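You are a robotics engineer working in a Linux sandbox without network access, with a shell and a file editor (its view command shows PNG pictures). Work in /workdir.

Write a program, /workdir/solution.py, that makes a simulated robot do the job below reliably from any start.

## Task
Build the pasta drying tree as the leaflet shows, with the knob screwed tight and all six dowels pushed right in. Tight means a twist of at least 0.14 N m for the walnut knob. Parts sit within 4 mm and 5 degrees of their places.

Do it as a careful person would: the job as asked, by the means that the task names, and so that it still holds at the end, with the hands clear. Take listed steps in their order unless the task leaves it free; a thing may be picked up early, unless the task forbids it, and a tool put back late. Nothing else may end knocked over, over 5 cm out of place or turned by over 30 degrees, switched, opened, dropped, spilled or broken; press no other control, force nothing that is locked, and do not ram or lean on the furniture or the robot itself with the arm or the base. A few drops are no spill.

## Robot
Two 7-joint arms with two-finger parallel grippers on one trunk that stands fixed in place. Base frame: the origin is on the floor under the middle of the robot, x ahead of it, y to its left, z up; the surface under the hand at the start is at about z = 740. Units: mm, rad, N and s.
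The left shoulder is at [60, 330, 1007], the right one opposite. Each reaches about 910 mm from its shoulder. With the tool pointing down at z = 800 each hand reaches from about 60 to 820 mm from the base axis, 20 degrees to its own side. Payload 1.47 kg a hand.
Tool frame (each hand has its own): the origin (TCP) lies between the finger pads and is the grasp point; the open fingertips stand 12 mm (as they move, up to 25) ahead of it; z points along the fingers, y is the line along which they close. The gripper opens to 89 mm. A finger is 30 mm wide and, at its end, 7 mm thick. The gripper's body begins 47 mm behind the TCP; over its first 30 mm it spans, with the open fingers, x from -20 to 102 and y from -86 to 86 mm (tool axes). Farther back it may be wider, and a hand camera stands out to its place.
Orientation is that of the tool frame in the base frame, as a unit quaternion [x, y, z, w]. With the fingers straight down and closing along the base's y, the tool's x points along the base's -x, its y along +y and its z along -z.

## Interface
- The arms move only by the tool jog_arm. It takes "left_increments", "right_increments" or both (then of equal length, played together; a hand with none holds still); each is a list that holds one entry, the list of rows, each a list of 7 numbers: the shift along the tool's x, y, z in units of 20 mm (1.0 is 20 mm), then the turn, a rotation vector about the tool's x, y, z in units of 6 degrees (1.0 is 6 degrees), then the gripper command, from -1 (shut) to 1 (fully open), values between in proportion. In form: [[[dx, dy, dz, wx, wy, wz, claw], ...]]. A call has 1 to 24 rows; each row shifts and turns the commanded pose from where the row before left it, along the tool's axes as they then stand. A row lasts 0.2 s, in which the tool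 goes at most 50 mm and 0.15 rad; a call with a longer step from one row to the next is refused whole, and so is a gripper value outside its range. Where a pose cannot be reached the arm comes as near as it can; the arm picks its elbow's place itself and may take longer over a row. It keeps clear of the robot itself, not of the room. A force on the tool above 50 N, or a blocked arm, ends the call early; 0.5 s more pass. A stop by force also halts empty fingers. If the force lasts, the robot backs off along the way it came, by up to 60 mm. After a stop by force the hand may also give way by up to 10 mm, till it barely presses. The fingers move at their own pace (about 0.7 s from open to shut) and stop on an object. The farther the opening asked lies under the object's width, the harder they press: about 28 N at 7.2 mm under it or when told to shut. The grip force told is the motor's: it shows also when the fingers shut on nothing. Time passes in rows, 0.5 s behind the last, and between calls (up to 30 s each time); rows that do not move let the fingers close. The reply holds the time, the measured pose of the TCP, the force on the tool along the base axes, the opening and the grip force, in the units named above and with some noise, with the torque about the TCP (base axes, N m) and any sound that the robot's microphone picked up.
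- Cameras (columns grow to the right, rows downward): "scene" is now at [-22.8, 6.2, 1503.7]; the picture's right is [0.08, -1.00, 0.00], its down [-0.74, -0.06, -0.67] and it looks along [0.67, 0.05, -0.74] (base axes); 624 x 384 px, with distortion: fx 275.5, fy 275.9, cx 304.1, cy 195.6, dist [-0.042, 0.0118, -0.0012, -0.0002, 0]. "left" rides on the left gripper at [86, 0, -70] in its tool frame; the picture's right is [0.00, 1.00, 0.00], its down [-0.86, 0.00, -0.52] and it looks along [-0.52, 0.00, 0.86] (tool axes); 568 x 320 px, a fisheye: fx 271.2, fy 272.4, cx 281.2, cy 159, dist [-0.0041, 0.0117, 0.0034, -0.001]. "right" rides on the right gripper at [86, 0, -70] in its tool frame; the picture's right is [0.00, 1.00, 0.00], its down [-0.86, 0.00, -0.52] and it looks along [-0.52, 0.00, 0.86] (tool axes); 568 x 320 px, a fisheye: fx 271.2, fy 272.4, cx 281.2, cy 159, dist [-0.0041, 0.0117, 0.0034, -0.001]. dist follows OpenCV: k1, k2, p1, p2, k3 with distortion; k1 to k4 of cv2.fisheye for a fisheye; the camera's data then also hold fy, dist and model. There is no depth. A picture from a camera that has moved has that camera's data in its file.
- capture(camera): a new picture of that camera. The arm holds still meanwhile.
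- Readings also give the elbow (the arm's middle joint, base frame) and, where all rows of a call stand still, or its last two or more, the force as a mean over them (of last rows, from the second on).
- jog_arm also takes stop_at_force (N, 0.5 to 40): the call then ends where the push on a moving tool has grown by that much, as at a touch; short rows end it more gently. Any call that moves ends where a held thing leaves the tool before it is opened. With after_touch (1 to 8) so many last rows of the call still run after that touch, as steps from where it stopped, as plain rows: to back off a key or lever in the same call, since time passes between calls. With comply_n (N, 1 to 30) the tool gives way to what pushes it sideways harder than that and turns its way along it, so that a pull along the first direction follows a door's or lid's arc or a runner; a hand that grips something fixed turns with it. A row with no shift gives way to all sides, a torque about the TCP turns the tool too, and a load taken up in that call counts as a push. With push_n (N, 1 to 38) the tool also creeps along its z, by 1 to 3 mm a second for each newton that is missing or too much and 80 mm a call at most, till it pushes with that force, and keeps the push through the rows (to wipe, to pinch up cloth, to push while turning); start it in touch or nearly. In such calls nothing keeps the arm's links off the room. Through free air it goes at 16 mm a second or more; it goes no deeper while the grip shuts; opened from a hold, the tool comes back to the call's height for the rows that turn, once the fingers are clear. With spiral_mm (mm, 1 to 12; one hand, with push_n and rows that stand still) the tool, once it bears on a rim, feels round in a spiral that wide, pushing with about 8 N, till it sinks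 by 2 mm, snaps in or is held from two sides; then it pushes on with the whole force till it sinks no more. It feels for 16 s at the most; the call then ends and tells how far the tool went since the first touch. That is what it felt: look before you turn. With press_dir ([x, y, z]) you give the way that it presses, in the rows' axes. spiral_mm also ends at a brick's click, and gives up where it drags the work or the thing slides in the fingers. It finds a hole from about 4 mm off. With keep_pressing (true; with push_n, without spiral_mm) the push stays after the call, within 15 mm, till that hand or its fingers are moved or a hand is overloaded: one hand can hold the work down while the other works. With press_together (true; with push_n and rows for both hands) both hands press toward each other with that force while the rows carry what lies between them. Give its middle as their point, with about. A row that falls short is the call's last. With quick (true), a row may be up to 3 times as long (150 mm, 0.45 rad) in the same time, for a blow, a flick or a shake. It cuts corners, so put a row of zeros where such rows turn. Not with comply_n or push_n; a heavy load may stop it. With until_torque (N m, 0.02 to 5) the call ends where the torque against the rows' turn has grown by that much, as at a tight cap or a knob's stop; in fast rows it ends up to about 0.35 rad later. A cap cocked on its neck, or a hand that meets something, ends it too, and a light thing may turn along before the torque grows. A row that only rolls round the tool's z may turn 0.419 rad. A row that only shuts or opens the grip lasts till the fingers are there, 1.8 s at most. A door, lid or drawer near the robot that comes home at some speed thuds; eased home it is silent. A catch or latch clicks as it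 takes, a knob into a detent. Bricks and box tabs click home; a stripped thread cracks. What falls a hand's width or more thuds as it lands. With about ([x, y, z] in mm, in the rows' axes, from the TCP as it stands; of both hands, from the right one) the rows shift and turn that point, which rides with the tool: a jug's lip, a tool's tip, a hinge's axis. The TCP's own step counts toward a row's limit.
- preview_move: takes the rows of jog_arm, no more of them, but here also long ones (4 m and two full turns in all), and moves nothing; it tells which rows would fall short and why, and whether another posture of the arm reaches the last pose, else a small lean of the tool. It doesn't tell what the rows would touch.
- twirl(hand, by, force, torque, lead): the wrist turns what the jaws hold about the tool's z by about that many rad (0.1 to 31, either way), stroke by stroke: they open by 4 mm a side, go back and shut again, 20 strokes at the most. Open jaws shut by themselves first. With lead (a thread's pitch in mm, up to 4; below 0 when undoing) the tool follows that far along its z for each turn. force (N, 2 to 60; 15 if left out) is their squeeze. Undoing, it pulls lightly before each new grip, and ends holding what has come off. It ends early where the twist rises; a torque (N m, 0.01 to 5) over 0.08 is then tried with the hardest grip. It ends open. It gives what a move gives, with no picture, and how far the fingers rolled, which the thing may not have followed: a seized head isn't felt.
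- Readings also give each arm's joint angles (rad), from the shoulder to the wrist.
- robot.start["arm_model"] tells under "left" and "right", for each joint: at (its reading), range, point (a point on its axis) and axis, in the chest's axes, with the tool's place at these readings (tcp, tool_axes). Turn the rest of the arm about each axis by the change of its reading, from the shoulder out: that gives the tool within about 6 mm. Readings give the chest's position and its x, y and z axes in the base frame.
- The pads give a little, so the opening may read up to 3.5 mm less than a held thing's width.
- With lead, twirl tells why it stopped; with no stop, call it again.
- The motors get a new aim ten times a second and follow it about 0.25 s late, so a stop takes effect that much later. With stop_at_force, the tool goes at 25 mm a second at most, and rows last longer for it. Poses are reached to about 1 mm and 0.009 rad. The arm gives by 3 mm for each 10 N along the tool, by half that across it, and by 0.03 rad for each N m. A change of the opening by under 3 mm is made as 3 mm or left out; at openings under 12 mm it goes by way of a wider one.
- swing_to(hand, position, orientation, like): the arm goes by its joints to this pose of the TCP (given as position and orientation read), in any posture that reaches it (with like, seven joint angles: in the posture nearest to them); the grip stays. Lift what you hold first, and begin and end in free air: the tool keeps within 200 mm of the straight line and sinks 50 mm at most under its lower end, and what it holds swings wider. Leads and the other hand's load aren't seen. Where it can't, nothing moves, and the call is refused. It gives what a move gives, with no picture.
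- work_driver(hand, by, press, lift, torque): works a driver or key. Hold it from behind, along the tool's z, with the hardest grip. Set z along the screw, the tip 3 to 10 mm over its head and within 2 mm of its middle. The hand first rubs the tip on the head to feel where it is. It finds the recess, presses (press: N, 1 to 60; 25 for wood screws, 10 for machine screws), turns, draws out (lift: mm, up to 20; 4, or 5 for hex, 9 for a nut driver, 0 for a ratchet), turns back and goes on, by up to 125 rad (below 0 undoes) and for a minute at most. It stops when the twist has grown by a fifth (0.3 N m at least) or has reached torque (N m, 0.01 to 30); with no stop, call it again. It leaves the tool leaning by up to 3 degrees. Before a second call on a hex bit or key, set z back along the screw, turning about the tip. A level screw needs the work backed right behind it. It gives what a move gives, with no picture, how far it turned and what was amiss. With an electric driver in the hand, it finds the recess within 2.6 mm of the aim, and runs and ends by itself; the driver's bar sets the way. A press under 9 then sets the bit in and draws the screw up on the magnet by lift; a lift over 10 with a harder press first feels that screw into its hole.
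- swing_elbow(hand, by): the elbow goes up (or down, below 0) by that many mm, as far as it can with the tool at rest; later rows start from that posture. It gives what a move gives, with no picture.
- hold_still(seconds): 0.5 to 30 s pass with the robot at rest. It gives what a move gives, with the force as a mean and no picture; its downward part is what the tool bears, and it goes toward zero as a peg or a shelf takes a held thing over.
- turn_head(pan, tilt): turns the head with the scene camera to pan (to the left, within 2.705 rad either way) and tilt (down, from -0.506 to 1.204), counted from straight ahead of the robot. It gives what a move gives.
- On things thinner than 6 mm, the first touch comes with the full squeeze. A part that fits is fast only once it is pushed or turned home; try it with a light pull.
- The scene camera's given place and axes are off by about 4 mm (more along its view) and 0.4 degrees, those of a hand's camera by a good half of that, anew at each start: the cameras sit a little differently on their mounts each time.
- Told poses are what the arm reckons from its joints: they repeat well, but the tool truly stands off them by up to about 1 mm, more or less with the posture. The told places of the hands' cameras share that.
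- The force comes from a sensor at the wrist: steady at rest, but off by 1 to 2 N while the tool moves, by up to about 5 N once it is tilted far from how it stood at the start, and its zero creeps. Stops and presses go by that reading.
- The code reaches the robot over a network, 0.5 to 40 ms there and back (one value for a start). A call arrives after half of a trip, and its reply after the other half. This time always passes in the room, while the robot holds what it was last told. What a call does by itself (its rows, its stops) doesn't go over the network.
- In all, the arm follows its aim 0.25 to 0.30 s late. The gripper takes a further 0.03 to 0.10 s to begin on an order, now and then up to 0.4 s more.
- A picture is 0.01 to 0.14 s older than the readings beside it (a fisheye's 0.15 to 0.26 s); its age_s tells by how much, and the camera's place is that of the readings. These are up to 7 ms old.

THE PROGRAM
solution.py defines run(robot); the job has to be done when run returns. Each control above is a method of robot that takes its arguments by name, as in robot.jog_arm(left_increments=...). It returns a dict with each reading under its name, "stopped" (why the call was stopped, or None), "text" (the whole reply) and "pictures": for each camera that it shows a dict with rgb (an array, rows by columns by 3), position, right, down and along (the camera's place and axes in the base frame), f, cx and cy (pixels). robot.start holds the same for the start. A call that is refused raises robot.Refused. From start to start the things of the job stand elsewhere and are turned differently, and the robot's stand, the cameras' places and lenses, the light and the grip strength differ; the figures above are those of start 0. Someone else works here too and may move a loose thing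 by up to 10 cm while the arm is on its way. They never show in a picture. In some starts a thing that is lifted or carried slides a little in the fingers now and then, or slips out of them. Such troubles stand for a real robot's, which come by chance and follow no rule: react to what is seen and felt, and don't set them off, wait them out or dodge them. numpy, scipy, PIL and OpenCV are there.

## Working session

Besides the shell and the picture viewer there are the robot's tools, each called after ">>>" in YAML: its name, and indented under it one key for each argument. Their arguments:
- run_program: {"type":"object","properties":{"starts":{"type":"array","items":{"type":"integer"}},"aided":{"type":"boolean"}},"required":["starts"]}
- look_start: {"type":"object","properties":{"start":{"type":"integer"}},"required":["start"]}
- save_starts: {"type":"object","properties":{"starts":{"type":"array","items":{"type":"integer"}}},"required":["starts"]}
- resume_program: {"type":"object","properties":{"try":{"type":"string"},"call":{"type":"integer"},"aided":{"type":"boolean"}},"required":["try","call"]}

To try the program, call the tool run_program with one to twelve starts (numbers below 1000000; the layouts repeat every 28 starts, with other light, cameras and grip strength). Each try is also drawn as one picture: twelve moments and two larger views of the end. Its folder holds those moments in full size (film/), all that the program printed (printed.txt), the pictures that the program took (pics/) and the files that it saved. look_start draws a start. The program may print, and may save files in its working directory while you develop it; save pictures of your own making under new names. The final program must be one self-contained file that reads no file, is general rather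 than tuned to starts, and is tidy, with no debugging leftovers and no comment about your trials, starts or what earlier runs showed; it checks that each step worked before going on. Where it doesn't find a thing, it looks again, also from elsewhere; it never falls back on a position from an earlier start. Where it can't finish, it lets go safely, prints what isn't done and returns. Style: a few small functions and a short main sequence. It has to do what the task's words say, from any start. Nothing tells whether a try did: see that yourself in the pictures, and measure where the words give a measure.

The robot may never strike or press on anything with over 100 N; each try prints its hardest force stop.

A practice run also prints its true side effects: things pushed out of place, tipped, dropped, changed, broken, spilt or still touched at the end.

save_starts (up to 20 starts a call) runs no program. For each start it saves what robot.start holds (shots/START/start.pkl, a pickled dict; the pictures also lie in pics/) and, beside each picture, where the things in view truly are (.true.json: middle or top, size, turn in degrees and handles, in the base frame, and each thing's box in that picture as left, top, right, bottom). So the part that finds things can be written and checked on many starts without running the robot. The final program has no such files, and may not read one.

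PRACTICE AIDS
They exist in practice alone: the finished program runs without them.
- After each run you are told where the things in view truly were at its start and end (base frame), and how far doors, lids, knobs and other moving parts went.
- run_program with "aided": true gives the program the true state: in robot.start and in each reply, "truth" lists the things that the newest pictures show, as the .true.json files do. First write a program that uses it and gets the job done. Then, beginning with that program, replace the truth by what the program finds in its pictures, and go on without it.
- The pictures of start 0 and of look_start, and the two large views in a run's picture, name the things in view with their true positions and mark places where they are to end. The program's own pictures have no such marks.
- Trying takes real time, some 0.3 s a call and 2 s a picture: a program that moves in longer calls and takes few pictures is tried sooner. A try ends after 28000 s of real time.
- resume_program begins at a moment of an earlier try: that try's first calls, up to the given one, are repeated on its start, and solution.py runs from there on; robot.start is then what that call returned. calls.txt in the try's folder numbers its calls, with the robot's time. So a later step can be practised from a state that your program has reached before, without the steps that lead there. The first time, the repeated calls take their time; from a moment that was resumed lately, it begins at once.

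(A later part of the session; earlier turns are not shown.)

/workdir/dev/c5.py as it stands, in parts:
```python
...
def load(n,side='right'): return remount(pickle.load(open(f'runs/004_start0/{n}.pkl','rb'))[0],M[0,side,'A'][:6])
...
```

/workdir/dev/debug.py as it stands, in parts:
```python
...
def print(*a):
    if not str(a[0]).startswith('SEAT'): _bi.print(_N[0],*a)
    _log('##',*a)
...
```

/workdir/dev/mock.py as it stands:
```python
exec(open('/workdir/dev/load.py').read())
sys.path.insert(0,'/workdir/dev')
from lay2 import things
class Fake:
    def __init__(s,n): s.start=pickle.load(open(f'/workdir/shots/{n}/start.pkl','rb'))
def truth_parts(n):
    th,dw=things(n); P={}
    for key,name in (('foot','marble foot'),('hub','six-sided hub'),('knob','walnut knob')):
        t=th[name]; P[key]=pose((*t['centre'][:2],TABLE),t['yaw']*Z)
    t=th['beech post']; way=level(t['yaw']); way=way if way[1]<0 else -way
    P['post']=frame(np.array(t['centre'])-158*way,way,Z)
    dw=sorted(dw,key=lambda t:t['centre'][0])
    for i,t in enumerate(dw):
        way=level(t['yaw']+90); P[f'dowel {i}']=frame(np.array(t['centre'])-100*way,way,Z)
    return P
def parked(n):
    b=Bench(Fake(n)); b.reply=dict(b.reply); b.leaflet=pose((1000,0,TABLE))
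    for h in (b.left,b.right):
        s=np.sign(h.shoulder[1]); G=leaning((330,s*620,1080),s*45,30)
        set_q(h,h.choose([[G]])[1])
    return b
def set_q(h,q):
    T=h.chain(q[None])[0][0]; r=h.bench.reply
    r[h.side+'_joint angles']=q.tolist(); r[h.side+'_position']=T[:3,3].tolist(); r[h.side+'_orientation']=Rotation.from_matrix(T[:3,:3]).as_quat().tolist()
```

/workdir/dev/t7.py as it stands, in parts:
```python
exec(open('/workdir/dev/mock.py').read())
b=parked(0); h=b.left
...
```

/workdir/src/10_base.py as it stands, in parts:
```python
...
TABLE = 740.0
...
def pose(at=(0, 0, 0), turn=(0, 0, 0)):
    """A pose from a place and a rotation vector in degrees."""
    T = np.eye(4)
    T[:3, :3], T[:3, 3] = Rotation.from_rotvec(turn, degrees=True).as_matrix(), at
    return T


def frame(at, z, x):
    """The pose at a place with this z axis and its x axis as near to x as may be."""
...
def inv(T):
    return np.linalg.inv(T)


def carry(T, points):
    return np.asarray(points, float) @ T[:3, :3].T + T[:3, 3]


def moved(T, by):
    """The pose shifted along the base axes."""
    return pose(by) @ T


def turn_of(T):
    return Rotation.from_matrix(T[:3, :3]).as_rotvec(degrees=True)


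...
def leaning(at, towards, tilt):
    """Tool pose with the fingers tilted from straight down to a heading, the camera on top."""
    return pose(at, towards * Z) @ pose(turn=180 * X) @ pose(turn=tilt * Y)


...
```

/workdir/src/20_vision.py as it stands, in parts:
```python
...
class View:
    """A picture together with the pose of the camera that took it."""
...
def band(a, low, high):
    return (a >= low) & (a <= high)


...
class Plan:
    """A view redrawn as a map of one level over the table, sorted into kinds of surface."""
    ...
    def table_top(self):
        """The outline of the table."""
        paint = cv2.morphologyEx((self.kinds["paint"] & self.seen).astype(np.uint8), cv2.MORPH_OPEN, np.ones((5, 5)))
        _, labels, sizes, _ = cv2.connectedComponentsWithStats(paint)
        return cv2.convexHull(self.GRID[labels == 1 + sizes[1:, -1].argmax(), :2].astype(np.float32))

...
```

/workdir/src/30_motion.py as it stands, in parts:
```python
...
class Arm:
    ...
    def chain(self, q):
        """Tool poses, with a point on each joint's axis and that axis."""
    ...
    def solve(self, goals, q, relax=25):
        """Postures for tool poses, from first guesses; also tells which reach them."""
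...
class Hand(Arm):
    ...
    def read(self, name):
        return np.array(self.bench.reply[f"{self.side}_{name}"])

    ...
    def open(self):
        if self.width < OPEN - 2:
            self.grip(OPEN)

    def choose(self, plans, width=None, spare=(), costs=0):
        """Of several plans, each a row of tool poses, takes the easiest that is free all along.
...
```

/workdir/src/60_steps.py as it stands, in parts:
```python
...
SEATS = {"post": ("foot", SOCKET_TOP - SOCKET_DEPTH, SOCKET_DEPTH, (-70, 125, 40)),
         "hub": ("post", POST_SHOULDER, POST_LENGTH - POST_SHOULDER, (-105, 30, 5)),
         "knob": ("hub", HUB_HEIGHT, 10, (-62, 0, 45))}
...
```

View /workdir/dev/a.png

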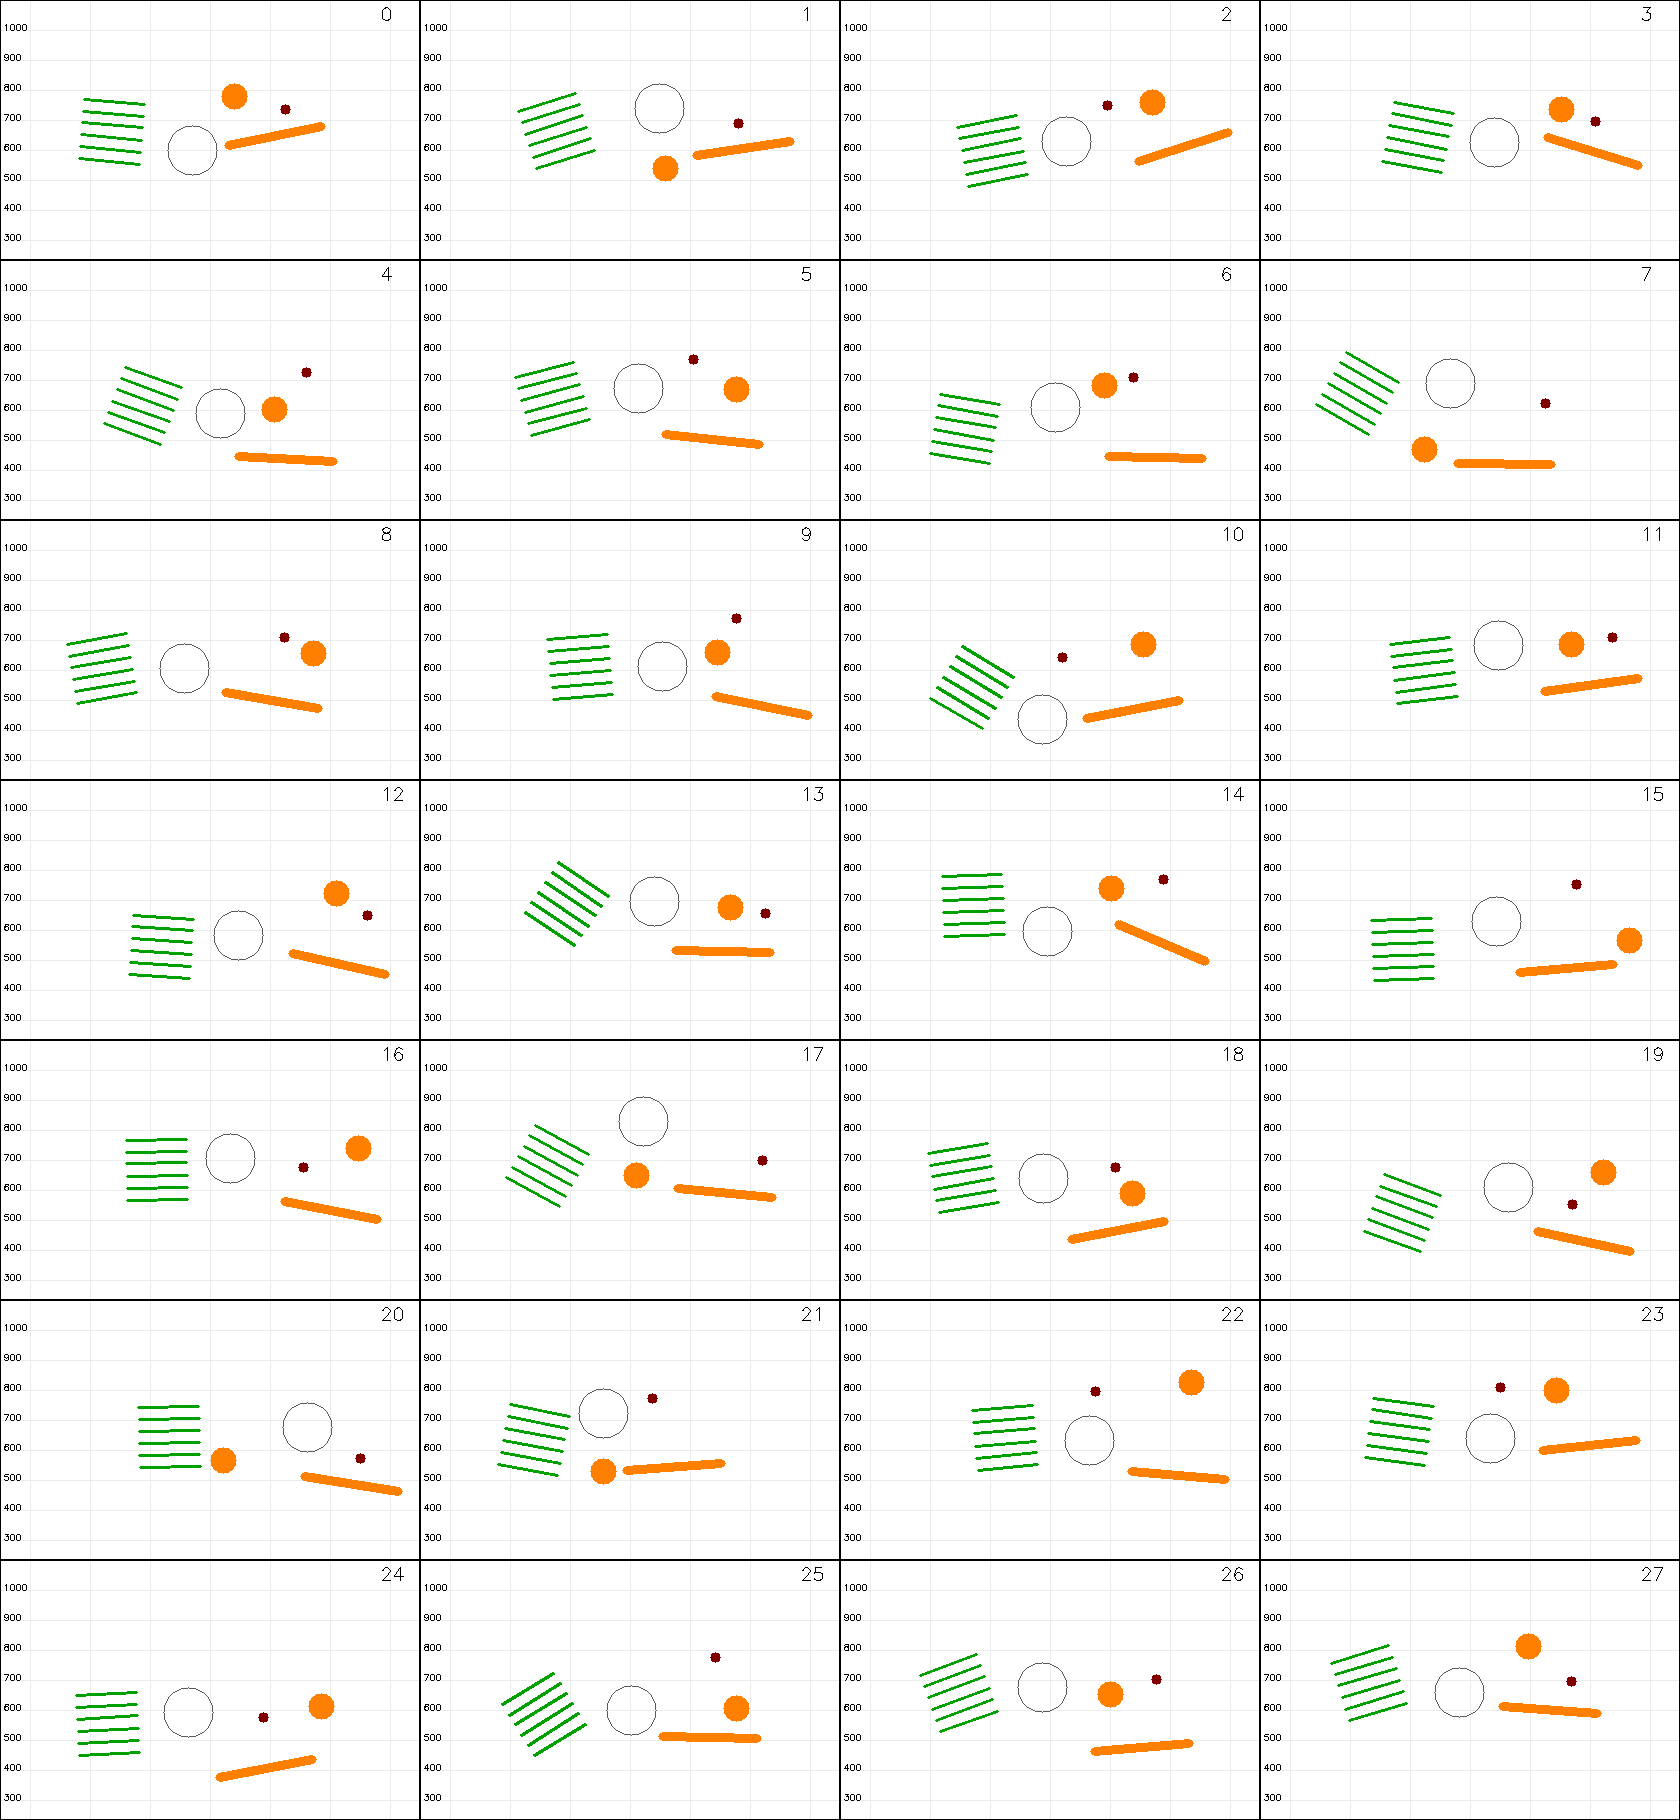

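```bash
cd /workdir; for r in 113 119 122 132 135; do echo == $r; n=$(grep -n "slide_tree" runs/023_start$r/log.txt | head -1 | cut -d: -f2 | cut -d' ' -f1); grep "slide_tree" runs/023_start$r/log.txt | grep -v swing_to | cut -c1-190 | head -12; grep "   truth" runs/023_start$r/log.txt | grep -o "^[0-9]*\|foot [^;]*" | paste -sd' ' | sed 's/\([0-9]*\) foot/\n\1 foot/g' | awk '{k=$3$4$5$6; if(k!=p) print; p=k}' | cut -c1-60 | head -5; done
```

```text
== 113
92 t145/1.5 jog_arm l grip<slide_tree<screw_knob  [ 329.8  619.8 1079.7] F [ 0.2  0.3 -0.2] M [-0.01, 0.02, -0.02] w 69.8  
96 t152/1.3 hold_still l travel<slide_tree<screw_knob  [648.4 -73.  864. ] F [0.5 0.5 0. ] M [-0.02, 0.03, -0.1] w 69.8  
97 t157/6.3 jog_arm l go<slide_tree<screw_knob {'stop_at_force': 7} [732.6 -98.1 836.7] F [0.5 0.7 0.1] M [-0.03, 0.03, -0.13] w 69.8  
98 t158/1.6 jog_arm l go<slide_tree<screw_knob {'stop_at_force': 7} [731.7 -97.2 835.7] F [ 0.4  0.7 -0.1] M [-0.02, 0.02, -0.12] w 69.8  
99 t160/2.5 jog_arm l grip<slide_tree<screw_knob  [731.7 -97.2 835.7] F [0.4 0.7 0.1] M [-0.01, 0.02, -0.11] w 26.1  
100 t165/13.6 jog_arm l go<slide_tree<screw_knob  [ 569.2 -164.5  837.5] F [8.9 5.3 0.4] M [0.05, 0.11, 0.14] w 26.5  
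101 t167/4.6 jog_arm l go<slide_tree<screw_knob  [ 539.9 -178.3  837.3] F [10.2  4.6  0.2] M [0.06, -0.01, 0.17] w 26.9  
102 t169/3.7 jog_arm l grip<slide_tree<screw_knob  [ 539.8 -178.5  837.7] F [0.4 0.6 0.1] M [-0.02, 0.03, -0.1] w 69.8  
103 t171/2.5 jog_arm l go<slide_tree<screw_knob  [ 482.5 -113.7  864.4] F [0.2 0.2 0.1] M [0.0, 0.01, -0.05] w 69.8  
107 t177/1.7 hold_still l travel<park<slide_tree<screw_knob  [ 330.9  619.4 1080. ] F [ 0.2  0.3 -0.2] M [-0.02, 0.04, -0.01] w 69.8  
124 t200/2.0 jog_arm l grip<slide_tree<screw_knob  [ 330.1  619.8 1080. ] F [ 0.2  0.3 -0.3] M [-0.01, 0.02, -0.01] w 69.8  
136 t216/1.7 jog_arm l grip<slide_tree<screw_knob  [ 330.2  620.3 1079.6] F [ 0.1  0.3 -0.3] M [-0.01, 0.01, -0.02] w 69.8  
12 foot [739, -99, 772] -106/0 
111 foot [557, -199, 772] -139/0 
153 foot [550, -189, 772] -141/0 
182 foot [550, -189, 772] -130/0 
282 foot [550, -190, 772] 179/0 
== 119
161 t245/1.9 jog_arm l grip<slide_tree<screw_knob  [ 329.9  619.9 1080. ] F [-0.2  0.   0.1] M [0.0, -0.03, 0.01] w 69.9  
165 t251/1.5 hold_still l travel<slide_tree<screw_knob  [635.  141.9 864. ] F [-0.3  0.2  0.2] M [0.03, 0.01, 0.03] w 69.9  
166 t256/6.5 jog_arm l go<slide_tree<screw_knob {'stop_at_force': 7} [684.1  69.1 836.9] F [-0.1  0.2  0. ] M [-0.01, 0.0, 0.02] w 69.9  
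167 t257/1.2 jog_arm l go<slide_tree<screw_knob {'stop_at_force': 7} [683.5  69.9 835.8] F [-0.2  0.   0.2] M [0.03, 0.01, 0.04] w 69.9  
168 t259/2.2 jog_arm l grip<slide_tree<screw_knob  [683.6  70.5 836.2] F [2.6 0.5 0. ] M [0.05, -0.09, 0.03] w 26.0  
169 t264/11.6 jog_arm l go<slide_tree<screw_knob  [578.1 -73.8 835.4] F [7.2 8.  0.3] M [0.05, -0.36, 0.33] w 25.6  
170 t269/8.2 jog_arm l go<slide_tree<screw_knob  [ 501.2 -178.2  834.3] F [4.1 6.4 0.2] M [-0.38, -0.05, 0.07] w 27.6  
171 t271/3.2 jog_arm l grip<slide_tree<screw_knob  [ 500.9 -178.1  834.4] F [-0.4  0.7 -0.1] M [-0.05, -0.01, 0.03] w 69.9  
172 t273/2.3 jog_arm l go<slide_tree<screw_knob  [477.2 -99.6 864. ] F [-0.1  0.   0.2] M [0.03, 0.02, 0.03] w 69.9  
176 t279/1.1 hold_still l travel<park<slide_tree<screw_knob  [ 331.   619.4 1079.8] F [-0.1  0.3 -0.1] M [-0.03, -0.04, 0.0] w 69.9  
193 t302/1.8 jog_arm l grip<slide_tree<screw_knob  [ 329.9  620.1 1080. ] F [-0.1  0.1  0. ] M [-0.02, -0.04, 0.01] w 69.9  
197 t308/1.3 hold_still l travel<slide_tree<screw_knob  [479.9 -64.4 864.5] F [ 0.1  0.5 -0.1] M [-0.03, -0.01, -0.02] w 69.9  
12 foot [688, 64, 772] 154/0 
180 foot [495, -157, 772] 139/0 
210 foot [507, -173, 772] 135/0 
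239 foot [506, -173, 772] 118/0 
340 foot [507, -174, 772] 57/0 
== 122
89 t155/1.6 jog_arm l grip<slide_tree<screw_knob  [ 330.1  619.6 1080.3] F [ 0.8  0.7 -0.4] M [-0.07, 0.09, 0.01] w 70.0  
94 t163/1.4 hold_still l travel<slide_tree<screw_knob  [428.9 116.3 863.8] F [ 0.7 -0.4 -1.3] M [-0.17, 0.03, -0.1] w 70.0  
95 t168/5.6 jog_arm l go<slide_tree<screw_knob {'stop_at_force': 7} [434.6  30.9 837.4] F [ 1.  -0.4 -1.1] M [-0.15, 0.03, -0.13] w 70.0  
96 t169/1.4 jog_arm l go<slide_tree<screw_knob {'stop_at_force': 7} [434.7  31.  836.5] F [ 1.  -0.2 -1.2] M [-0.17, 0.03, -0.14] w 70.0  
97 t171/2.7 jog_arm l grip<slide_tree<screw_knob  [434.4  30.1 836. ] F [-1.5 -0.2 -1. ] M [-0.16, 0.11, -0.14] w 25.9  
98 t176/10.4 jog_arm l go<slide_tree<screw_knob  [ 488.3 -146.7  833.1] F [-2.1  7.2 -1.1] M [-0.74, -0.14, -0.13] w 28.4  
99 t178/3.0 jog_arm l go<slide_tree<screw_knob  [ 497.3 -177.2  833.3] F [-1.8  7.1 -1.3] M [-0.78, -0.13, -0.18] w 28.4  
100 t181/4.4 jog_arm l grip<slide_tree<screw_knob  [ 497.8 -176.4  831.6] F [ 0.4 -0.3 -1.1] M [-0.14, -0.05, -0.04] w 69.7  
101 t183/2.9 jog_arm l go<slide_tree<screw_knob  [ 462.1 -103.8  863.1] F [ 0.8 -0.4 -0.9] M [-0.11, -0.02, -0.09] w 69.7  
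105 t191/1.4 hold_still l travel<park<slide_tree<screw_knob  [ 330.8  619.7 1079.7] F [ 1.   0.5 -0.5] M [-0.05, 0.11, 0.02] w 69.7  
122 t215/1.8 jog_arm l grip<slide_tree<screw_knob  [ 329.8  620.3 1079.7] F [ 0.7  0.7 -0.6] M [-0.07, 0.07, -0.01] w 69.7  
126 t223/1.2 hold_still l travel<slide_tree<screw_knob  [453.8 -62.8 862.9] F [ 0.9 -0.4 -1.4] M [-0.18, -0.04, -0.09] w 69.7  
12 foot [435, 24, 772] 3/0 
47 foot [435, 23, 772] 4/0 
109 foot [489, -155, 772] 22/0 
139 foot [501, -172, 772] 24/0 
== 132
86 t153/1.6 jog_arm l grip<slide_tree<screw_knob  [ 329.8  619.8 1080. ] F [-0.1 -1.   0.1] M [0.1, 0.0, 0.04] w 70.0  
98 t169/1.8 jog_arm l grip<slide_tree<screw_knob  [ 329.8  619.6 1080.4] F [ 0.1 -1.2  0.4] M [0.11, 0.01, 0.06] w 70.0  
102 t175/1.2 hold_still l travel<slide_tree<screw_knob  [839.  225.4 864.6] F [-0.1 -1.5  0.5] M [0.07, 0.04, 0.2] w 70.0  
103 t179/5.2 jog_arm l go<slide_tree<screw_knob {'stop_at_force': 7} [925.4 224.5 836.4] F [-0.3 -1.4  0.3] M [0.06, 0.01, 0.18] w 70.0  
104 t181/1.9 jog_arm l grip<slide_tree<screw_knob  [925.4 224.5 836.3] F [-0.3 -1.4  0.3] M [0.06, 0.02, 0.19] w 0.0  
119 t202/2.8 jog_arm l grip<slide_tree<screw_knob  [ 329.8  620.1 1079.5] F [ 0.1 -1.3  0.4] M [0.13, 0.02, 0.07] w 69.5  
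123 t209/1.5 hold_still l travel<slide_tree<screw_knob  [ 622.9 -237.9  864.1] F [0.2 0.4 0.6] M [0.05, 0.03, -0.07] w 69.5  
124 t214/5.4 jog_arm l go<slide_tree<screw_knob {'stop_at_force': 7} [ 666.4 -313.4  836.6] F [0.4 0.7 0.5] M [0.01, 0.04, -0.12] w 69.5  
125 t215/2.6 jog_arm l grip<slide_tree<screw_knob  [ 666.1 -313.6  836.8] F [-0.7 -0.2  1.2] M [0.01, 0.12, -0.13] w 26.0  
126 t221/13.0 jog_arm l go<slide_tree<screw_knob  [ 518.3 -196.6  837.4] F [0.2 1.1 0.5] M [0.02, 0.01, -0.07] w 0.0 STOP stopped in row 24 (left hand): the held thing left the tool; the com
127 t224/3.8 jog_arm l grip<slide_tree<screw_knob  [ 518.8 -198.   837.2] F [0.2 1.1 0.6] M [0.03, 0.03, -0.06] w 70.4  
128 t225/2.4 jog_arm l go<slide_tree<screw_knob  [ 501.1 -114.   865.4] F [0.2 1.1 0.7] M [0.05, 0.02, -0.08] w 70.4  
12 foot [674, -326, 772] 149/0 
49 foot [672, -325, 772] 150/0 
136 foot [540, -235, 772] 142/0 
166 foot [509, -204, 772] 133/0 
196 foot [509, -204, 772] 114/0 
== 135
113 t180/1.9 jog_arm l grip<slide_tree<screw_knob  [ 330.2  619.8 1079.6] F [0.  0.3 0.3] M [-0.04, 0.03, -0.01] w 70.1  
117 t185/1.1 hold_still l travel<slide_tree<screw_knob  [602.2  16.4 864.8] F [ 0.2 -1.2 -1.2] M [-0.13, -0.06, 0.08] w 70.1  
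118 t190/5.5 jog_arm l go<slide_tree<screw_knob {'stop_at_force': 7} [635.  -62.3 835.8] F [ 0.5 -1.2 -1.2] M [-0.13, -0.04, 0.03] w 70.1  
119 t192/3.1 jog_arm l grip<slide_tree<screw_knob  [635.6 -61.3 836. ] F [ 2.2  0.8 -1. ] M [-0.04, -0.03, 0.02] w 25.9  
120 t196/10.8 jog_arm l go<slide_tree<screw_knob  [ 567.7 -179.   834.1] F [ 4.3  5.3 -1.2] M [0.07, -0.21, 0.02] w 25.6  
121 t199/4.2 jog_arm l grip<slide_tree<screw_knob  [ 567.6 -178.9  833.6] F [ 0.4 -1.5 -1.4] M [-0.08, -0.1, 0.15] w 70.4  
122 t201/2.5 jog_arm l go<slide_tree<screw_knob  [ 506.1 -122.4  864.8] F [ 0.7 -1.  -1.4] M [-0.11, -0.08, 0.06] w 70.4  
126 t207/1.3 hold_still l travel<park<slide_tree<screw_knob  [ 331.   620.2 1080.2] F [0.4 0.5 0.2] M [-0.06, 0.09, -0.01] w 70.4  
13 foot [638, -68, 772] 80/0 
130 foot [557, -168, 772] 103/0 
```

```bash
cd /workdir; cat > dev/t11.py <<'E'
exec(open('/workdir/dev/mock.py').read())
import time
b=parked(17); h=b.right
print(h.low,h.high)
rng=np.random.default_rng(1)
q=rng.uniform(h.low+0.25,h.high-0.25,(400000,7)); q[:,2]=rng.uniform(-1,1,len(q))
T=h.chain(q)[0]; p=T[:,:3,3]
ok=band(p[:,0],420,860)&band(p[:,1],-550,150)&band(p[:,2],760,1150)&(T[:,2,2]<0.1)&(T[:,2,0]>-0.3)&(q[:,3]>0.3)&(np.abs(q[:,1])<1.3)
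T=T[ok][:600]; q=q[ok][:600]; print(len(T))
def test(g,label,relax=35):
    G=[g(t) for t in T]; n=len(G[0]); t0=time.time()
    s,r=h.solve(np.repeat(T,n,0),np.vstack(G),relax)
    r=r.reshape(-1,n); print(label,n,'found',r.any(1).mean().round(3),'each',r.mean(0),'t',round(time.time()-t0,1))
    return r.any(1)
r=test(h.guesses,'now')
print(q[~r][:10])
E
python dev/t11.py; grep -n "Setback" runs/023*/printed.txt; grep -B12 "cannot get there" runs/023_start129/log.txt | cut -c1-200 | head -40
```

```text
[-3.05 -2.02 -3.05 -0.05 -3.05 -1.66 -3.05] [3.05 2.06 3.05 3.16 3.05 3.11 3.05]
600
now 6 found 0.973 each [0.79 0.93 0.8  0.77 0.76 0.77] t 0.5
[[ 1.09  0.18 -0.82  2.28 -1.18  1.59 -2.22]
 [-0.22  1.01  0.69  1.13 -0.75  1.05 -2.75]
 [ 0.14  1.04  0.54  1.53 -1.93  1.69 -2.2 ]
 [ 1.97  1.04 -0.85  2.67 -1.82  0.85 -1.86]
 [-0.63  1.26  0.47  0.79 -2.01 -1.27 -0.04]
 [ 0.01  1.01 -0.73  1.2   1.38  2.05  2.62]
 [ 1.6   0.65 -0.99  1.97 -0.86  1.61 -2.34]
 [-0.04 -0.45 -0.12  2.81 -2.16 -0.01  1.8 ]
 [-0.11  0.63 -0.45  2.81  2.61  1.84  2.26]
 [ 0.06  0.69  0.17  1.29 -1.01  1.52 -2.7 ]]
runs/023_start113/printed.txt:1:111 Setback: the hub is not where it was
runs/023_start113/printed.txt:2:124 Setback: the left hand cannot get there
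runs/023_start113/printed.txt:3:680 Setback: the dowel is not where it was
runs/023_start119/printed.txt:1:124 Setback: the knob does not stay in place
runs/023_start119/printed.txt:2:180 Setback: the hub is not where it was
runs/023_start122/printed.txt:1:109 Setback: the hub is not where it was
runs/023_start122/printed.txt:2:157 Setback: the hub is not where it was
runs/023_start122/printed.txt:3:173 Setback: the hub is not where it was
runs/023_start122/printed.txt:4:189 Setback: the hub is not where it was
runs/023_start122/printed.txt:5:205 Setback: the hub is not where it was
runs/023_start122/printed.txt:6:212 Setback: the hub is not where it was
runs/023_start122/printed.txt:7:228 Setback: the hub is not where it was
runs/023_start122/printed.txt:8:244 Setback: the hub is not where it was
runs/023_start122/printed.txt:9:260 Setback: the hub is not where it was
runs/023_start122/printed.txt:10:267 Setback: the hub is not where it was
runs/023_start122/printed.txt:11:283 Setback: the hub is not where it was
runs/023_start122/printed.txt:12:299 Setback: the hub is not where it was
runs/023_start122/printed.txt:13:315 Setback: the hub is not where it was
runs/023_start122/printed.txt:14:322 Setback: the hub is not where it was
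runs/023_start122/printed.txt:15:338 Setback: the hub is not where it was
runs/023_start122/printed.txt:16:354 Setback: the hub is not where it was
runs/023_start122/printed.txt:17:370 Setback: the hub is not where it was
runs/023_start122/printed.txt:18:377 Setback: the hub is not where it was
runs/023_start122/printed.txt:19:393 Setback: the hub is not where it was
runs/023_start122/printed.txt:20:409 Setback: the hub is not where it was
runs/023_start122/printed.txt:21:425 Setback: the hub is not where it was
runs/023_start122/printed.txt:22:432 Setback: the hub is not where it was
runs/023_start122/printed.txt:23:448 Setback: the hub is not where it was
runs/023_start122/printed.txt:24:464 Setback: the hub is not where it was
runs/023_start122/printed.txt:25:480 Setback: the hub is not where it was
runs/023_start129/printed.txt:1:57 Setback: the hub has left the fingers
runs/023_start129/printed.txt:2:80 Setback: the right hand cannot get there
runs/023_start129/printed.txt:3:115 Setback: the right arm was stopped: stopped (right hand): the held thing left the tool; the commanded pose is now the measured one
runs/023_start129/printed.txt:4:130 Setback: not found: knob
runs/023_start129/printed.txt:5:144 Setback: not found: knob
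runs/023_start129/printed.txt:6:158 Setback: not found: knob
runs/023_start132/printed.txt:1:86 Setback: the left hand cannot get there
runs/023_start132/printed.txt:2:104 Setback: the fingers missed the post
runs/023_start132/printed.txt:3:136 Setback: the hub is not where it was
runs/023_start135/printed.txt:1:130 Setback: the hub is not where it was
runs/023_start135/printed.txt:2:146 Setback: the hub is not where it was
runs/023_start135/printed.txt:3:162 Setback: the hub is not where it was
runs/023_start135/printed.txt:4:178 Setback: the hub is not where it was
73    truth right foot [827, -46, 772] 100/0; post [826, -46, 922] 39/0; hub [651, -16, 758] 175/0; dowel [592, 323, 757] -29/90; dowel [627, 304, 757] -29/90; dowel [662, 284, 757] -29/90; dowel [698
73    FIT 15 hub find<pick_up<push_on share 0.99 mid [650.7 -15.1 757.9] moved [ 3.2 -0.1 -0.1] [ 0.  -0.  -4.8]
74 t107/1.1 jog_arm r grip<pick_up<push_on  [607.3 -37.6 848.6] F [ 0.3 -0.7  1. ] M [0.01, 0.15, 0.06] w 88.9  
75 t109/1.4 jog_arm r go<pick_up<push_on  [633.6 -23.8 801.5] F [ 0.7 -0.4  0.8] M [-0.01, 0.18, 0.04] w 88.9  
76 t111/2.7 jog_arm r go<pick_up<push_on {'stop_at_force': 7} [651.4 -15.3 767.9] F [ 0.5 -0.5  0.6] M [0.02, 0.14, 0.05] w 88.9  
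77    truth right foot [827, -46, 772] 100/0; post [826, -46, 922] 39/0; hub [651, -16, 758] 175/0; dowel [592, 323, 757] -29/90; dowel [627, 304, 757] -29/90; dowel [662, 284, 757] -29/90; dowel [698
77    FIT 16 hub find<pick_up<push_on share 0.96 mid [650.8 -15.6 757.7] moved [ 0.1 -0.4 -0.1] [ 0.   0.  -0.2]
78 t113/2.5 jog_arm r grip<pick_up<push_on  [651.4 -15.3 767.9] F [ 0.2 -0.9  0.4] M [0.07, 0.1, 0.07] w 80.1  
79 t115/3.4 jog_arm r go<pick_up<push_on  [650.9 -15.3 837.6] F [ 0.6 -0.7 -0.3] M [0.02, 0.18, 0.07] w 80.1  
80    truth right foot [827, -46, 772] 100/0; post [826, -46, 922] 39/0; hub [650, -16, 828] 175/0; dowel [592, 323, 757] -29/90; dowel [627, 304, 757] -29/90; dowel [662, 284, 757] -29/90; dowel [698
80    FIT 17 hub check_load<pick_up<push_on share 0.97 mid [650.1 -15.8 828.1] moved [ 0.5  0.1 -0.4] [ 0.1 -1.3 -0. ]
80    FIT 18 hub check_load<pick_up<push_on share 0.94 mid [649.9 -15.9 828.1] moved [ 0.5  0.1 -0.5] [ 0.1 -1.9  0. ]
80 ## Setback: the right hand cannot get there
```

```bash
cd /workdir; cat > dev/t12.py <<'E'
exec(open('/workdir/dev/load.py').read())
for r in sorted(glob.glob('runs/00[78]_start*')+glob.glob('runs/023*')):
    f=sorted(glob.glob(r+'/pics/*scene.png'))
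    if not f: continue
    from PIL import Image
    for p in f[:2]:
        if '000_' in p: continue
        d=json.load(open(p[:-4]+'.json')); d['rgb']=np.array(Image.open(p).convert('RGB'))
        top=Plan(View(d),0).table_top()
        box=cv2.boxPoints(cv2.minAreaRect(top))
        print(r[5:],box.round().astype(int).tolist()); break
E
python dev/t12.py; ls runs/023_start129/pics | head -5
```

```text
007_start0 [[460, -595], [1098, -595], [1098, 725], [460, 725]]
007_start1 [[408, -698], [1098, -698], [1098, 630], [408, 630]]
007_start10 [[315, -688], [1048, -688], [1048, 640], [315, 640]]
007_start11 [[405, -742], [1098, -742], [1098, 570], [405, 570]]
007_start2 [[402, -755], [1098, -755], [1098, 565], [402, 565]]
007_start3 [[450, 575], [450, -737], [1097, -737], [1097, 575]]
007_start4 [[358, -685], [1078, -685], [1078, 628], [358, 628]]
007_start5 [[410, 675], [410, -645], [1097, -645], [1097, 675]]
007_start6 [[293, -680], [1011, -688], [1025, 622], [308, 630]]
007_start7 [[351, 732], [360, -593], [1088, -588], [1079, 737]]
007_start8 [[412, -602], [1098, -602], [1098, 725], [412, 725]]
007_start9 [[362, -760], [1098, -760], [1098, 530], [362, 530]]
008_start13 [[452, 575], [452, -737], [1097, -737], [1097, 575]]
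008_start14 [[408, -700], [1098, -700], [1098, 618], [408, 618]]
008_start17 [[452, -697], [1097, -697], [1097, 617], [452, 617]]
008_start19 [[301, -742], [1027, -748], [1039, 576], [313, 583]]
008_start20 [[342, -760], [1072, -765], [1081, 514], [351, 519]]
008_start21 [[359, -597], [1090, -599], [1093, 727], [362, 728]]
008_start22 [[402, -760], [1098, -760], [1098, 518], [402, 518]]
008_start23 [[460, -738], [1098, -738], [1098, 585], [460, 585]]
008_start25 [[361, 616], [370, -700], [1100, -696], [1091, 621]]
023_start113 [[415, -688], [1098, -688], [1098, 628], [415, 628]]
023_start119 [[365, 732], [365, -592], [1095, -592], [1095, 732]]
023_start122 [[311, 624], [315, -694], [1044, -692], [1040, 627]]
023_start129 [[458, -695], [1098, -695], [1098, 625], [458, 625]]
023_start132 [[355, -760], [1075, -760], [1075, 520], [355, 520]]
023_start135 [[448, -740], [1098, -740], [1098, 575], [448, 575]]
000_left.json
000_left.png
000_right.json
000_right.png
000_scene.json
```

```bash
cd /workdir; cat > dev/t13.py <<'E'
exec(open('/workdir/dev/mock.py').read())
b=parked(17); h=b.right
def plans_for(name):
    below,height,depth,viewpoint=SEATS[name]
    tool = lambda seat, up: b.parts[below] @ pose(up * Z) @ seat @ inv(h.grasp)
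    seats = [pose(height * Z, turn * Z) for turn in range(0, 360, 30 if name == "knob" else 60)] * 2
    plans=[]
    for i, seat in enumerate(seats):
        T = tool(seat, 0)
        aside = np.multiply(viewpoint, (1, 1 if i < len(seats) / 2 else -1, 1))
        plans.append([moved(T, carry(frame((0, 0, 0), Z, T[:3, 0] + T[:3, 2]), aside)), tool(seat, depth + 20), T])
    return plans
b.leaflet=pose((1100,0,TABLE))
for tilt in (35,50,60):
  for x,y in ((740,-46),(780,-46),(827,-46),(860,-46),(900,-46),(720,90),(780,120),(435,24),(380,24)):
    out=''
    for yaw in range(0,60,10):
        foot=pose((x,y,TABLE),yaw*Z); b.parts={'foot':foot,'post':foot@pose(24*Z)}; b.built=['foot','post']
        h.load='hub'; h.grasp=inv(leaning(28*Z,30,tilt)); b.reply['right_gripper_width']=80
        out+='+' if h.choose(plans_for('hub'),spare=b.built) else '-'
    print(tilt,x,y,out)
for x,y in ((740,-46),(780,-46),(827,-46),(860,-46),(900,-46),(720,90),(780,120),(435,24),(380,24)):
    out=''
    for yaw in range(0,60,10):
        foot=pose((x,y,TABLE),yaw*Z); b.parts={'foot':foot}; b.built=['foot']
        h.load='post'; h.grasp=inv(leaning((14.6, 0, 100), 180, 75)); b.reply['right_gripper_width']=26
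        out+='+' if h.choose(plans_for('post'),spare=b.built) else '-'
    print('post',x,y,out)
E
python dev/t13.py
```

```text
35 740 -46 ++++++
35 780 -46 ++-+++
35 827 -46 ------
35 860 -46 ------
35 900 -46 ------
35 720 90 +++--+
35 780 120 ------
35 435 24 ++++++
35 380 24 ++++++
50 740 -46 ++++++
50 780 -46 ++++++
50 827 -46 ++++++
50 860 -46 ------
50 900 -46 ------
50 720 90 ++++++
50 780 120 ------
50 435 24 ++++++
50 380 24 ++++++
60 740 -46 ++++++
60 780 -46 ++++++
60 827 -46 ++++++
60 860 -46 ++++++
60 900 -46 ------
60 720 90 ++++++
60 780 120 ++++++
60 435 24 ++++++
60 380 24 ++++++
post 740 -46 ++++++
post 780 -46 ++++++
post 827 -46 ++++++
post 860 -46 ++++++
post 900 -46 ++++++
post 720 90 ++++++
post 780 120 ++++++
post 435 24 ++++++
post 380 24 ++++++
```

```bash
cd /workdir; grep "dowel find<pick_up" runs/023_start113/log.txt | cut -c1-150 | head -40; grep -h "SEAT seen\|SEAT felt" runs/023_start1{13,19,32}/log.txt | cut -d' ' -f4- | paste -sd'|' | cut -c1-1500
```

```text
192    FIT 87 dowel find<pick_up<fit_dowel share 1.00 mid [569.  214.2 756. ] moved [-8.4 -4.9 -1. ] [ 0.   0.  -0.3]
195    FIT 88 dowel find<pick_up<fit_dowel share 0.88 mid [569.2 213.4 755.2] moved [ 0.1 -0.8 -0.8] [0.  0.  0.1]
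195    FIT 89 dowel find<pick_up<fit_dowel share 0.90 mid [569.  214.  755.9] moved [-1.   4.  -1.1] [ 0.   0.  -0.2]
195    FIT 90 dowel find<pick_up<fit_dowel share 0.21 mid [569.  213.9 746.7] moved [-1.   3.9  1.7] [ 0.   0.  -0.2]
200    FIT 91 dowel find<pick_up<fit_dowel share 0.99 mid [569.4 213.4 755.8] moved [ 0.4 -0.6 -0.1] [-0. -0. -0.]
291    FIT 135 dowel find<pick_up<fit_dowel share 0.84 mid [607.4 226.3 756.3] moved [-8.  -5.2 -0.7] [ 0.   0.  -0.1]
291    FIT 136 dowel find<pick_up<fit_dowel share 0.99 mid [645.6 238.6 756. ] moved [-1.9  3.6 -1. ] [ 0.   0.  -0.1]
291    FIT 137 dowel find<pick_up<fit_dowel share 0.80 mid [646.8 239.6 746.5] moved [-0.7  4.6  1.5] [-0.  -0.  -0.1]
291    FIT 138 dowel find<pick_up<fit_dowel share 0.84 mid [607.4 226.3 756.3] moved [-2.6  8.8 -0.7] [ 0.   0.  -0.1]
291    FIT 139 dowel find<pick_up<fit_dowel share 0.30 mid [609.8 217.4 746.6] moved [-0.2 -0.1  1.6] [ 0.  -0.  -0.1]
294    FIT 140 dowel find<pick_up<fit_dowel share 0.95 mid [607.4 225.7 755.8] moved [-0.  -0.6 -0.5] [0.  0.  0.1]
298    FIT 141 dowel find<pick_up<fit_dowel share 0.99 mid [607.1 226.5 756.2] moved [-0.3  0.8  0.4] [-0. -0.  0.]
390    FIT 185 dowel find<pick_up<fit_dowel share 0.74 mid [645.1 238.8 756.1] moved [-8.4 -5.  -0.9] [ 0.  0. -0.]
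390    FIT 186 dowel find<pick_up<fit_dowel share 0.75 mid [645.1 238.8 756.1] moved [-2.4  6.3 -0.9] [ 0.   0.  -0.1]
390    FIT 187 dowel find<pick_up<fit_dowel share 0.30 mid [647.3 230.6 747. ] moved [-0.2 -1.9  2. ] [ 0.  -0.  -0.1]
390    FIT 188 dowel find<pick_up<fit_dowel share 0.99 mid [684.4 251.5 756.1] moved [-0.6  4.  -0.9] [-0.  0. -0.]
390    FIT 189 dowel find<pick_up<fit_dowel share 0.76 mid [685.6 252.6 746.3] moved [0.6 5.1 1.3] [ 0. -0.  0.]
393    FIT 190 dowel find<pick_up<fit_dowel share 0.99 mid [684.7 250.4 755.7] moved [ 0.3 -1.1 -0.4] [0. 0. 0.]
397    FIT 191 dowel find<pick_up<fit_dowel share 0.99 mid [683.9 251.6 756.2] moved [-0.8  1.2  0.5] [0. 0. 0.]
486    FIT 235 dowel find<pick_up<fit_dowel share 0.00 mid [690.7 256.  757. ] moved [-0.8 -0.2  0. ] [ 0.   0.  -2.9]
486    FIT 236 dowel find<pick_up<fit_dowel share 0.94 mid [721.2 262.7 755.5] moved [-1.3  5.2 -1.5] [ 0.  0. -0.]
486    FIT 237 dowel find<pick_up<fit_dowel share 0.31 mid [725.  255.1 746.5] moved [ 2.5 -2.4  1.5] [-0. -0. -0.]
486    FIT 238 dowel find<pick_up<fit_dowel share 0.98 mid [644.9 238.3 756.1] moved [-0.1  8.3 -0.9] [ 0.  0. -0.]
486    FIT 239 dowel find<pick_up<fit_dowel share 0.23 mid [645.4 228.8 746.4] moved [ 0.4 -1.2  1.4] [ 0.   0.  -0.1]
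489    FIT 240 dowel find<pick_up<fit_dowel share 0.98 mid [721.  262.9 755.8] moved [-0.2  0.2  0.3] [-0.  -0.   0.1]
494    FIT 241 dowel find<pick_up<fit_dowel share 0.97 mid [720.7 263.4 756. ] moved [-0.3  0.5  0.2] [ 0.   0.  -0.1]
581    FIT 285 dowel find<pick_up<fit_dowel share 0.00 mid [723.8 266.9 757. ] moved [-5.7 -1.7  0. ] [-0.  -0.  -1.8]
581    FIT 286 dowel find<pick_up<fit_dowel share 0.98 mid [759.2 275.3 756. ] moved [-0.8  2.8 -1. ] [0. 0. 0.]
581    FIT 287 dowel find<pick_up<fit_dowel share 0.86 mid [760.3 276.2 746.7] moved [0.3 3.7 1.7] [-0. -0. -0.]
584    FIT 288 dowel find<pick_up<fit_dowel share 0.94 mid [759.4 274.8 755.5] moved [ 0.2 -0.5 -0.4] [0. 0. 0.]
588    FIT 289 dowel find<pick_up<fit_dowel share 0.97 mid [758.8 275.5 755.9] moved [-0.6  0.7  0.3] [0. 0. 0.]
680    FIT 333 dowel find<pick_up<fit_dowel share 0.00 mid [764.7 280.2 757. ] moved [-3.  -0.7 -0. ] [-0.  -0.  -4.8]
706    FIT 343 dowel find<pick_up<fit_dowel share 0.02 mid [665.5 234.1 757.3] moved [  8.  -13.4   0.3] [-0.  -0.  -0.1]
706    FIT 344 dowel find<pick_up<fit_dowel share 0.97 mid [645.1 238.6 756. ] moved [ 0.1  3.6 -1. ] [ 0.  0. -0.]
706    FIT 345 dowel find<pick_up<fit_dowel share 0.68 mid [644.2 238.7 746.4] moved [-0.8  3.7  1.4] [ 0.   0.  -0.1]
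709    FIT 346 dowel find<pick_up<fit_dowel share 0.94 mid [644.8 238.4 755.9] moved [-0.3 -0.2 -0.2] [0.  0.  0.1]
713    FIT 347 dowel find<pick_up<fit_dowel share 0.99 mid [644.6 239.  756.3] moved [-0.2  0.6  0.4] [-0. -0.  0.]
seen 27.3 [-0.4  1.  -0. ] 0.91|felt 25.0|seen 26.5 [-1.   1.4 -0. ] 0.84|felt 23.7|seen 26.0 [-1.7  2.  -0. ] 0.85|felt 24.2|seen 26.6 [-0.6  1.1 -0. ] 0.83|felt 24.7|seen 26.2 [-0.8  2.2 -0. ] 0.86|felt 24.1|seen 26.7 [-0.7  1.4 -0. ] 0.8|felt 25.7|seen 26.2 [0.7 2.2 0. ] 0.85|felt 24.4|seen 26.5 [-1.  1. -0.] 0.95|felt 24.7|seen 26.2 [0.3 0.9 0. ] 0.7|felt 23.9|seen 26.0 [-0.7  2.1 -0. ] 0.96|felt 24.0|seen 25.9 [-0.8  0.8 -0. ] 0.93|felt 24.6|seen 26.2 [-0.2  2.2 -0. ] 0.92|felt 24.7|seen 26.8 [-0.3  0.7 -0. ] 0.99|felt 24.2|seen 27.8 [-0.7  1.4 -0. ] 0.96|felt 23.9|seen 15.6 [-0.8  1.3 -0. ] 0.89|felt 24.8|seen 28.0 [-0.2  1.5 -0. ] 0.93|felt 25.1|seen 26.7 [-0.4  0.5 -0. ] 0.97|felt 24.3|seen 11.0 [-0.5  1.4 -0. ] 0.97|felt 23.9
```

```bash
cd /workdir; cat > dev/t14.py <<'E'
exec(open('/workdir/dev/load.py').read())
for r in sorted(glob.glob('runs/'+sys.argv[1]+'*')):
    try: L=pickle.load(open(r+'/fits.pkl','rb'))
    except Exception as e: continue
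    C=[(i,f) for i,f in enumerate(L) if f['where'].startswith('check_load')]
    by={}
    for i,f in C:
        if f['call'] not in by or f['share']>by[f['call']][1]['share']: by[f['call']]=(i,f)
    out=[]
    for c,(i,f) in by.items():
        d=inv(f['about'])@f['T']@inv(f['T0'])@f['about']
        if np.linalg.norm(d[:3,3])>2 or np.linalg.norm(turn_of(d))>2.5 or f['share']<0.6: out.append(f"  {c} #{i} {f['name']} {f['where'][11:22]} {f['share']:.2f} {d[:3,3].round(1)} {turn_of(d).round(1)}")
    print(r,len(by)); print('\n'.join(out))
E
python dev/t14.py 023
```

```text
runs/023_start113 35
  87 #44 knob pick_up<scr 0.79 [-0.8  0.4  2.2] [-0.2 -2.  -0. ]
  208 #95 dowel start_dowel 0.94 [ 0.4 -0.   2.3] [ 0.  -0.4  0. ]
  211 #99 dowel start_dowel 0.84 [-0.5  0.3 -3.2] [-0.2  0.6 -0. ]
  308 #148 dowel start_dowel 0.84 [-0.7  0.3 -3.1] [-0.2  0.2 -0. ]
  504 #249 dowel start_dowel 0.86 [ 0.2  0.6 -2.7] [-0.2 -0.1 -0.1]
  723 #354 dowel start_dowel 0.66 [ 1.4  0.6 -2.9] [-0.2 -0.5 -0.1]
runs/023_start119 36
  42 #21 post hold_over<p 0.92 [-2.5 -0.   0.8] [-0.   0.2  0. ]
  264 #138 dowel start_dowel 0.96 [-0.3 -0.1  2.3] [-0.  0.  0.]
  570 #276 dowel start_dowel 0.96 [-0.6  0.   2.5] [-0.   0.2 -0. ]
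  573 #280 dowel start_dowel 0.86 [-1.4  0.4 -1.7] [-0.2  0.3 -0. ]
  669 #322 dowel start_dowel 0.95 [0.1 0.  2.3] [ 0.1 -0.2 -0.1]
runs/023_start122 10

runs/023_start129 8
  93 #19 hub hold_over<p 0.88 [-2.  -0.   2.3] [ 0.   3.2 -0.1]
runs/023_start132 35
  26 #3 post pick_up<pus 0.40 [-4.   0.   1.1] [ 0.  -0.   0.1]
  223 #85 dowel start_dowel 0.86 [-0.5  0.   2. ] [-0.1  0.4  0. ]
runs/023_start135 13
```

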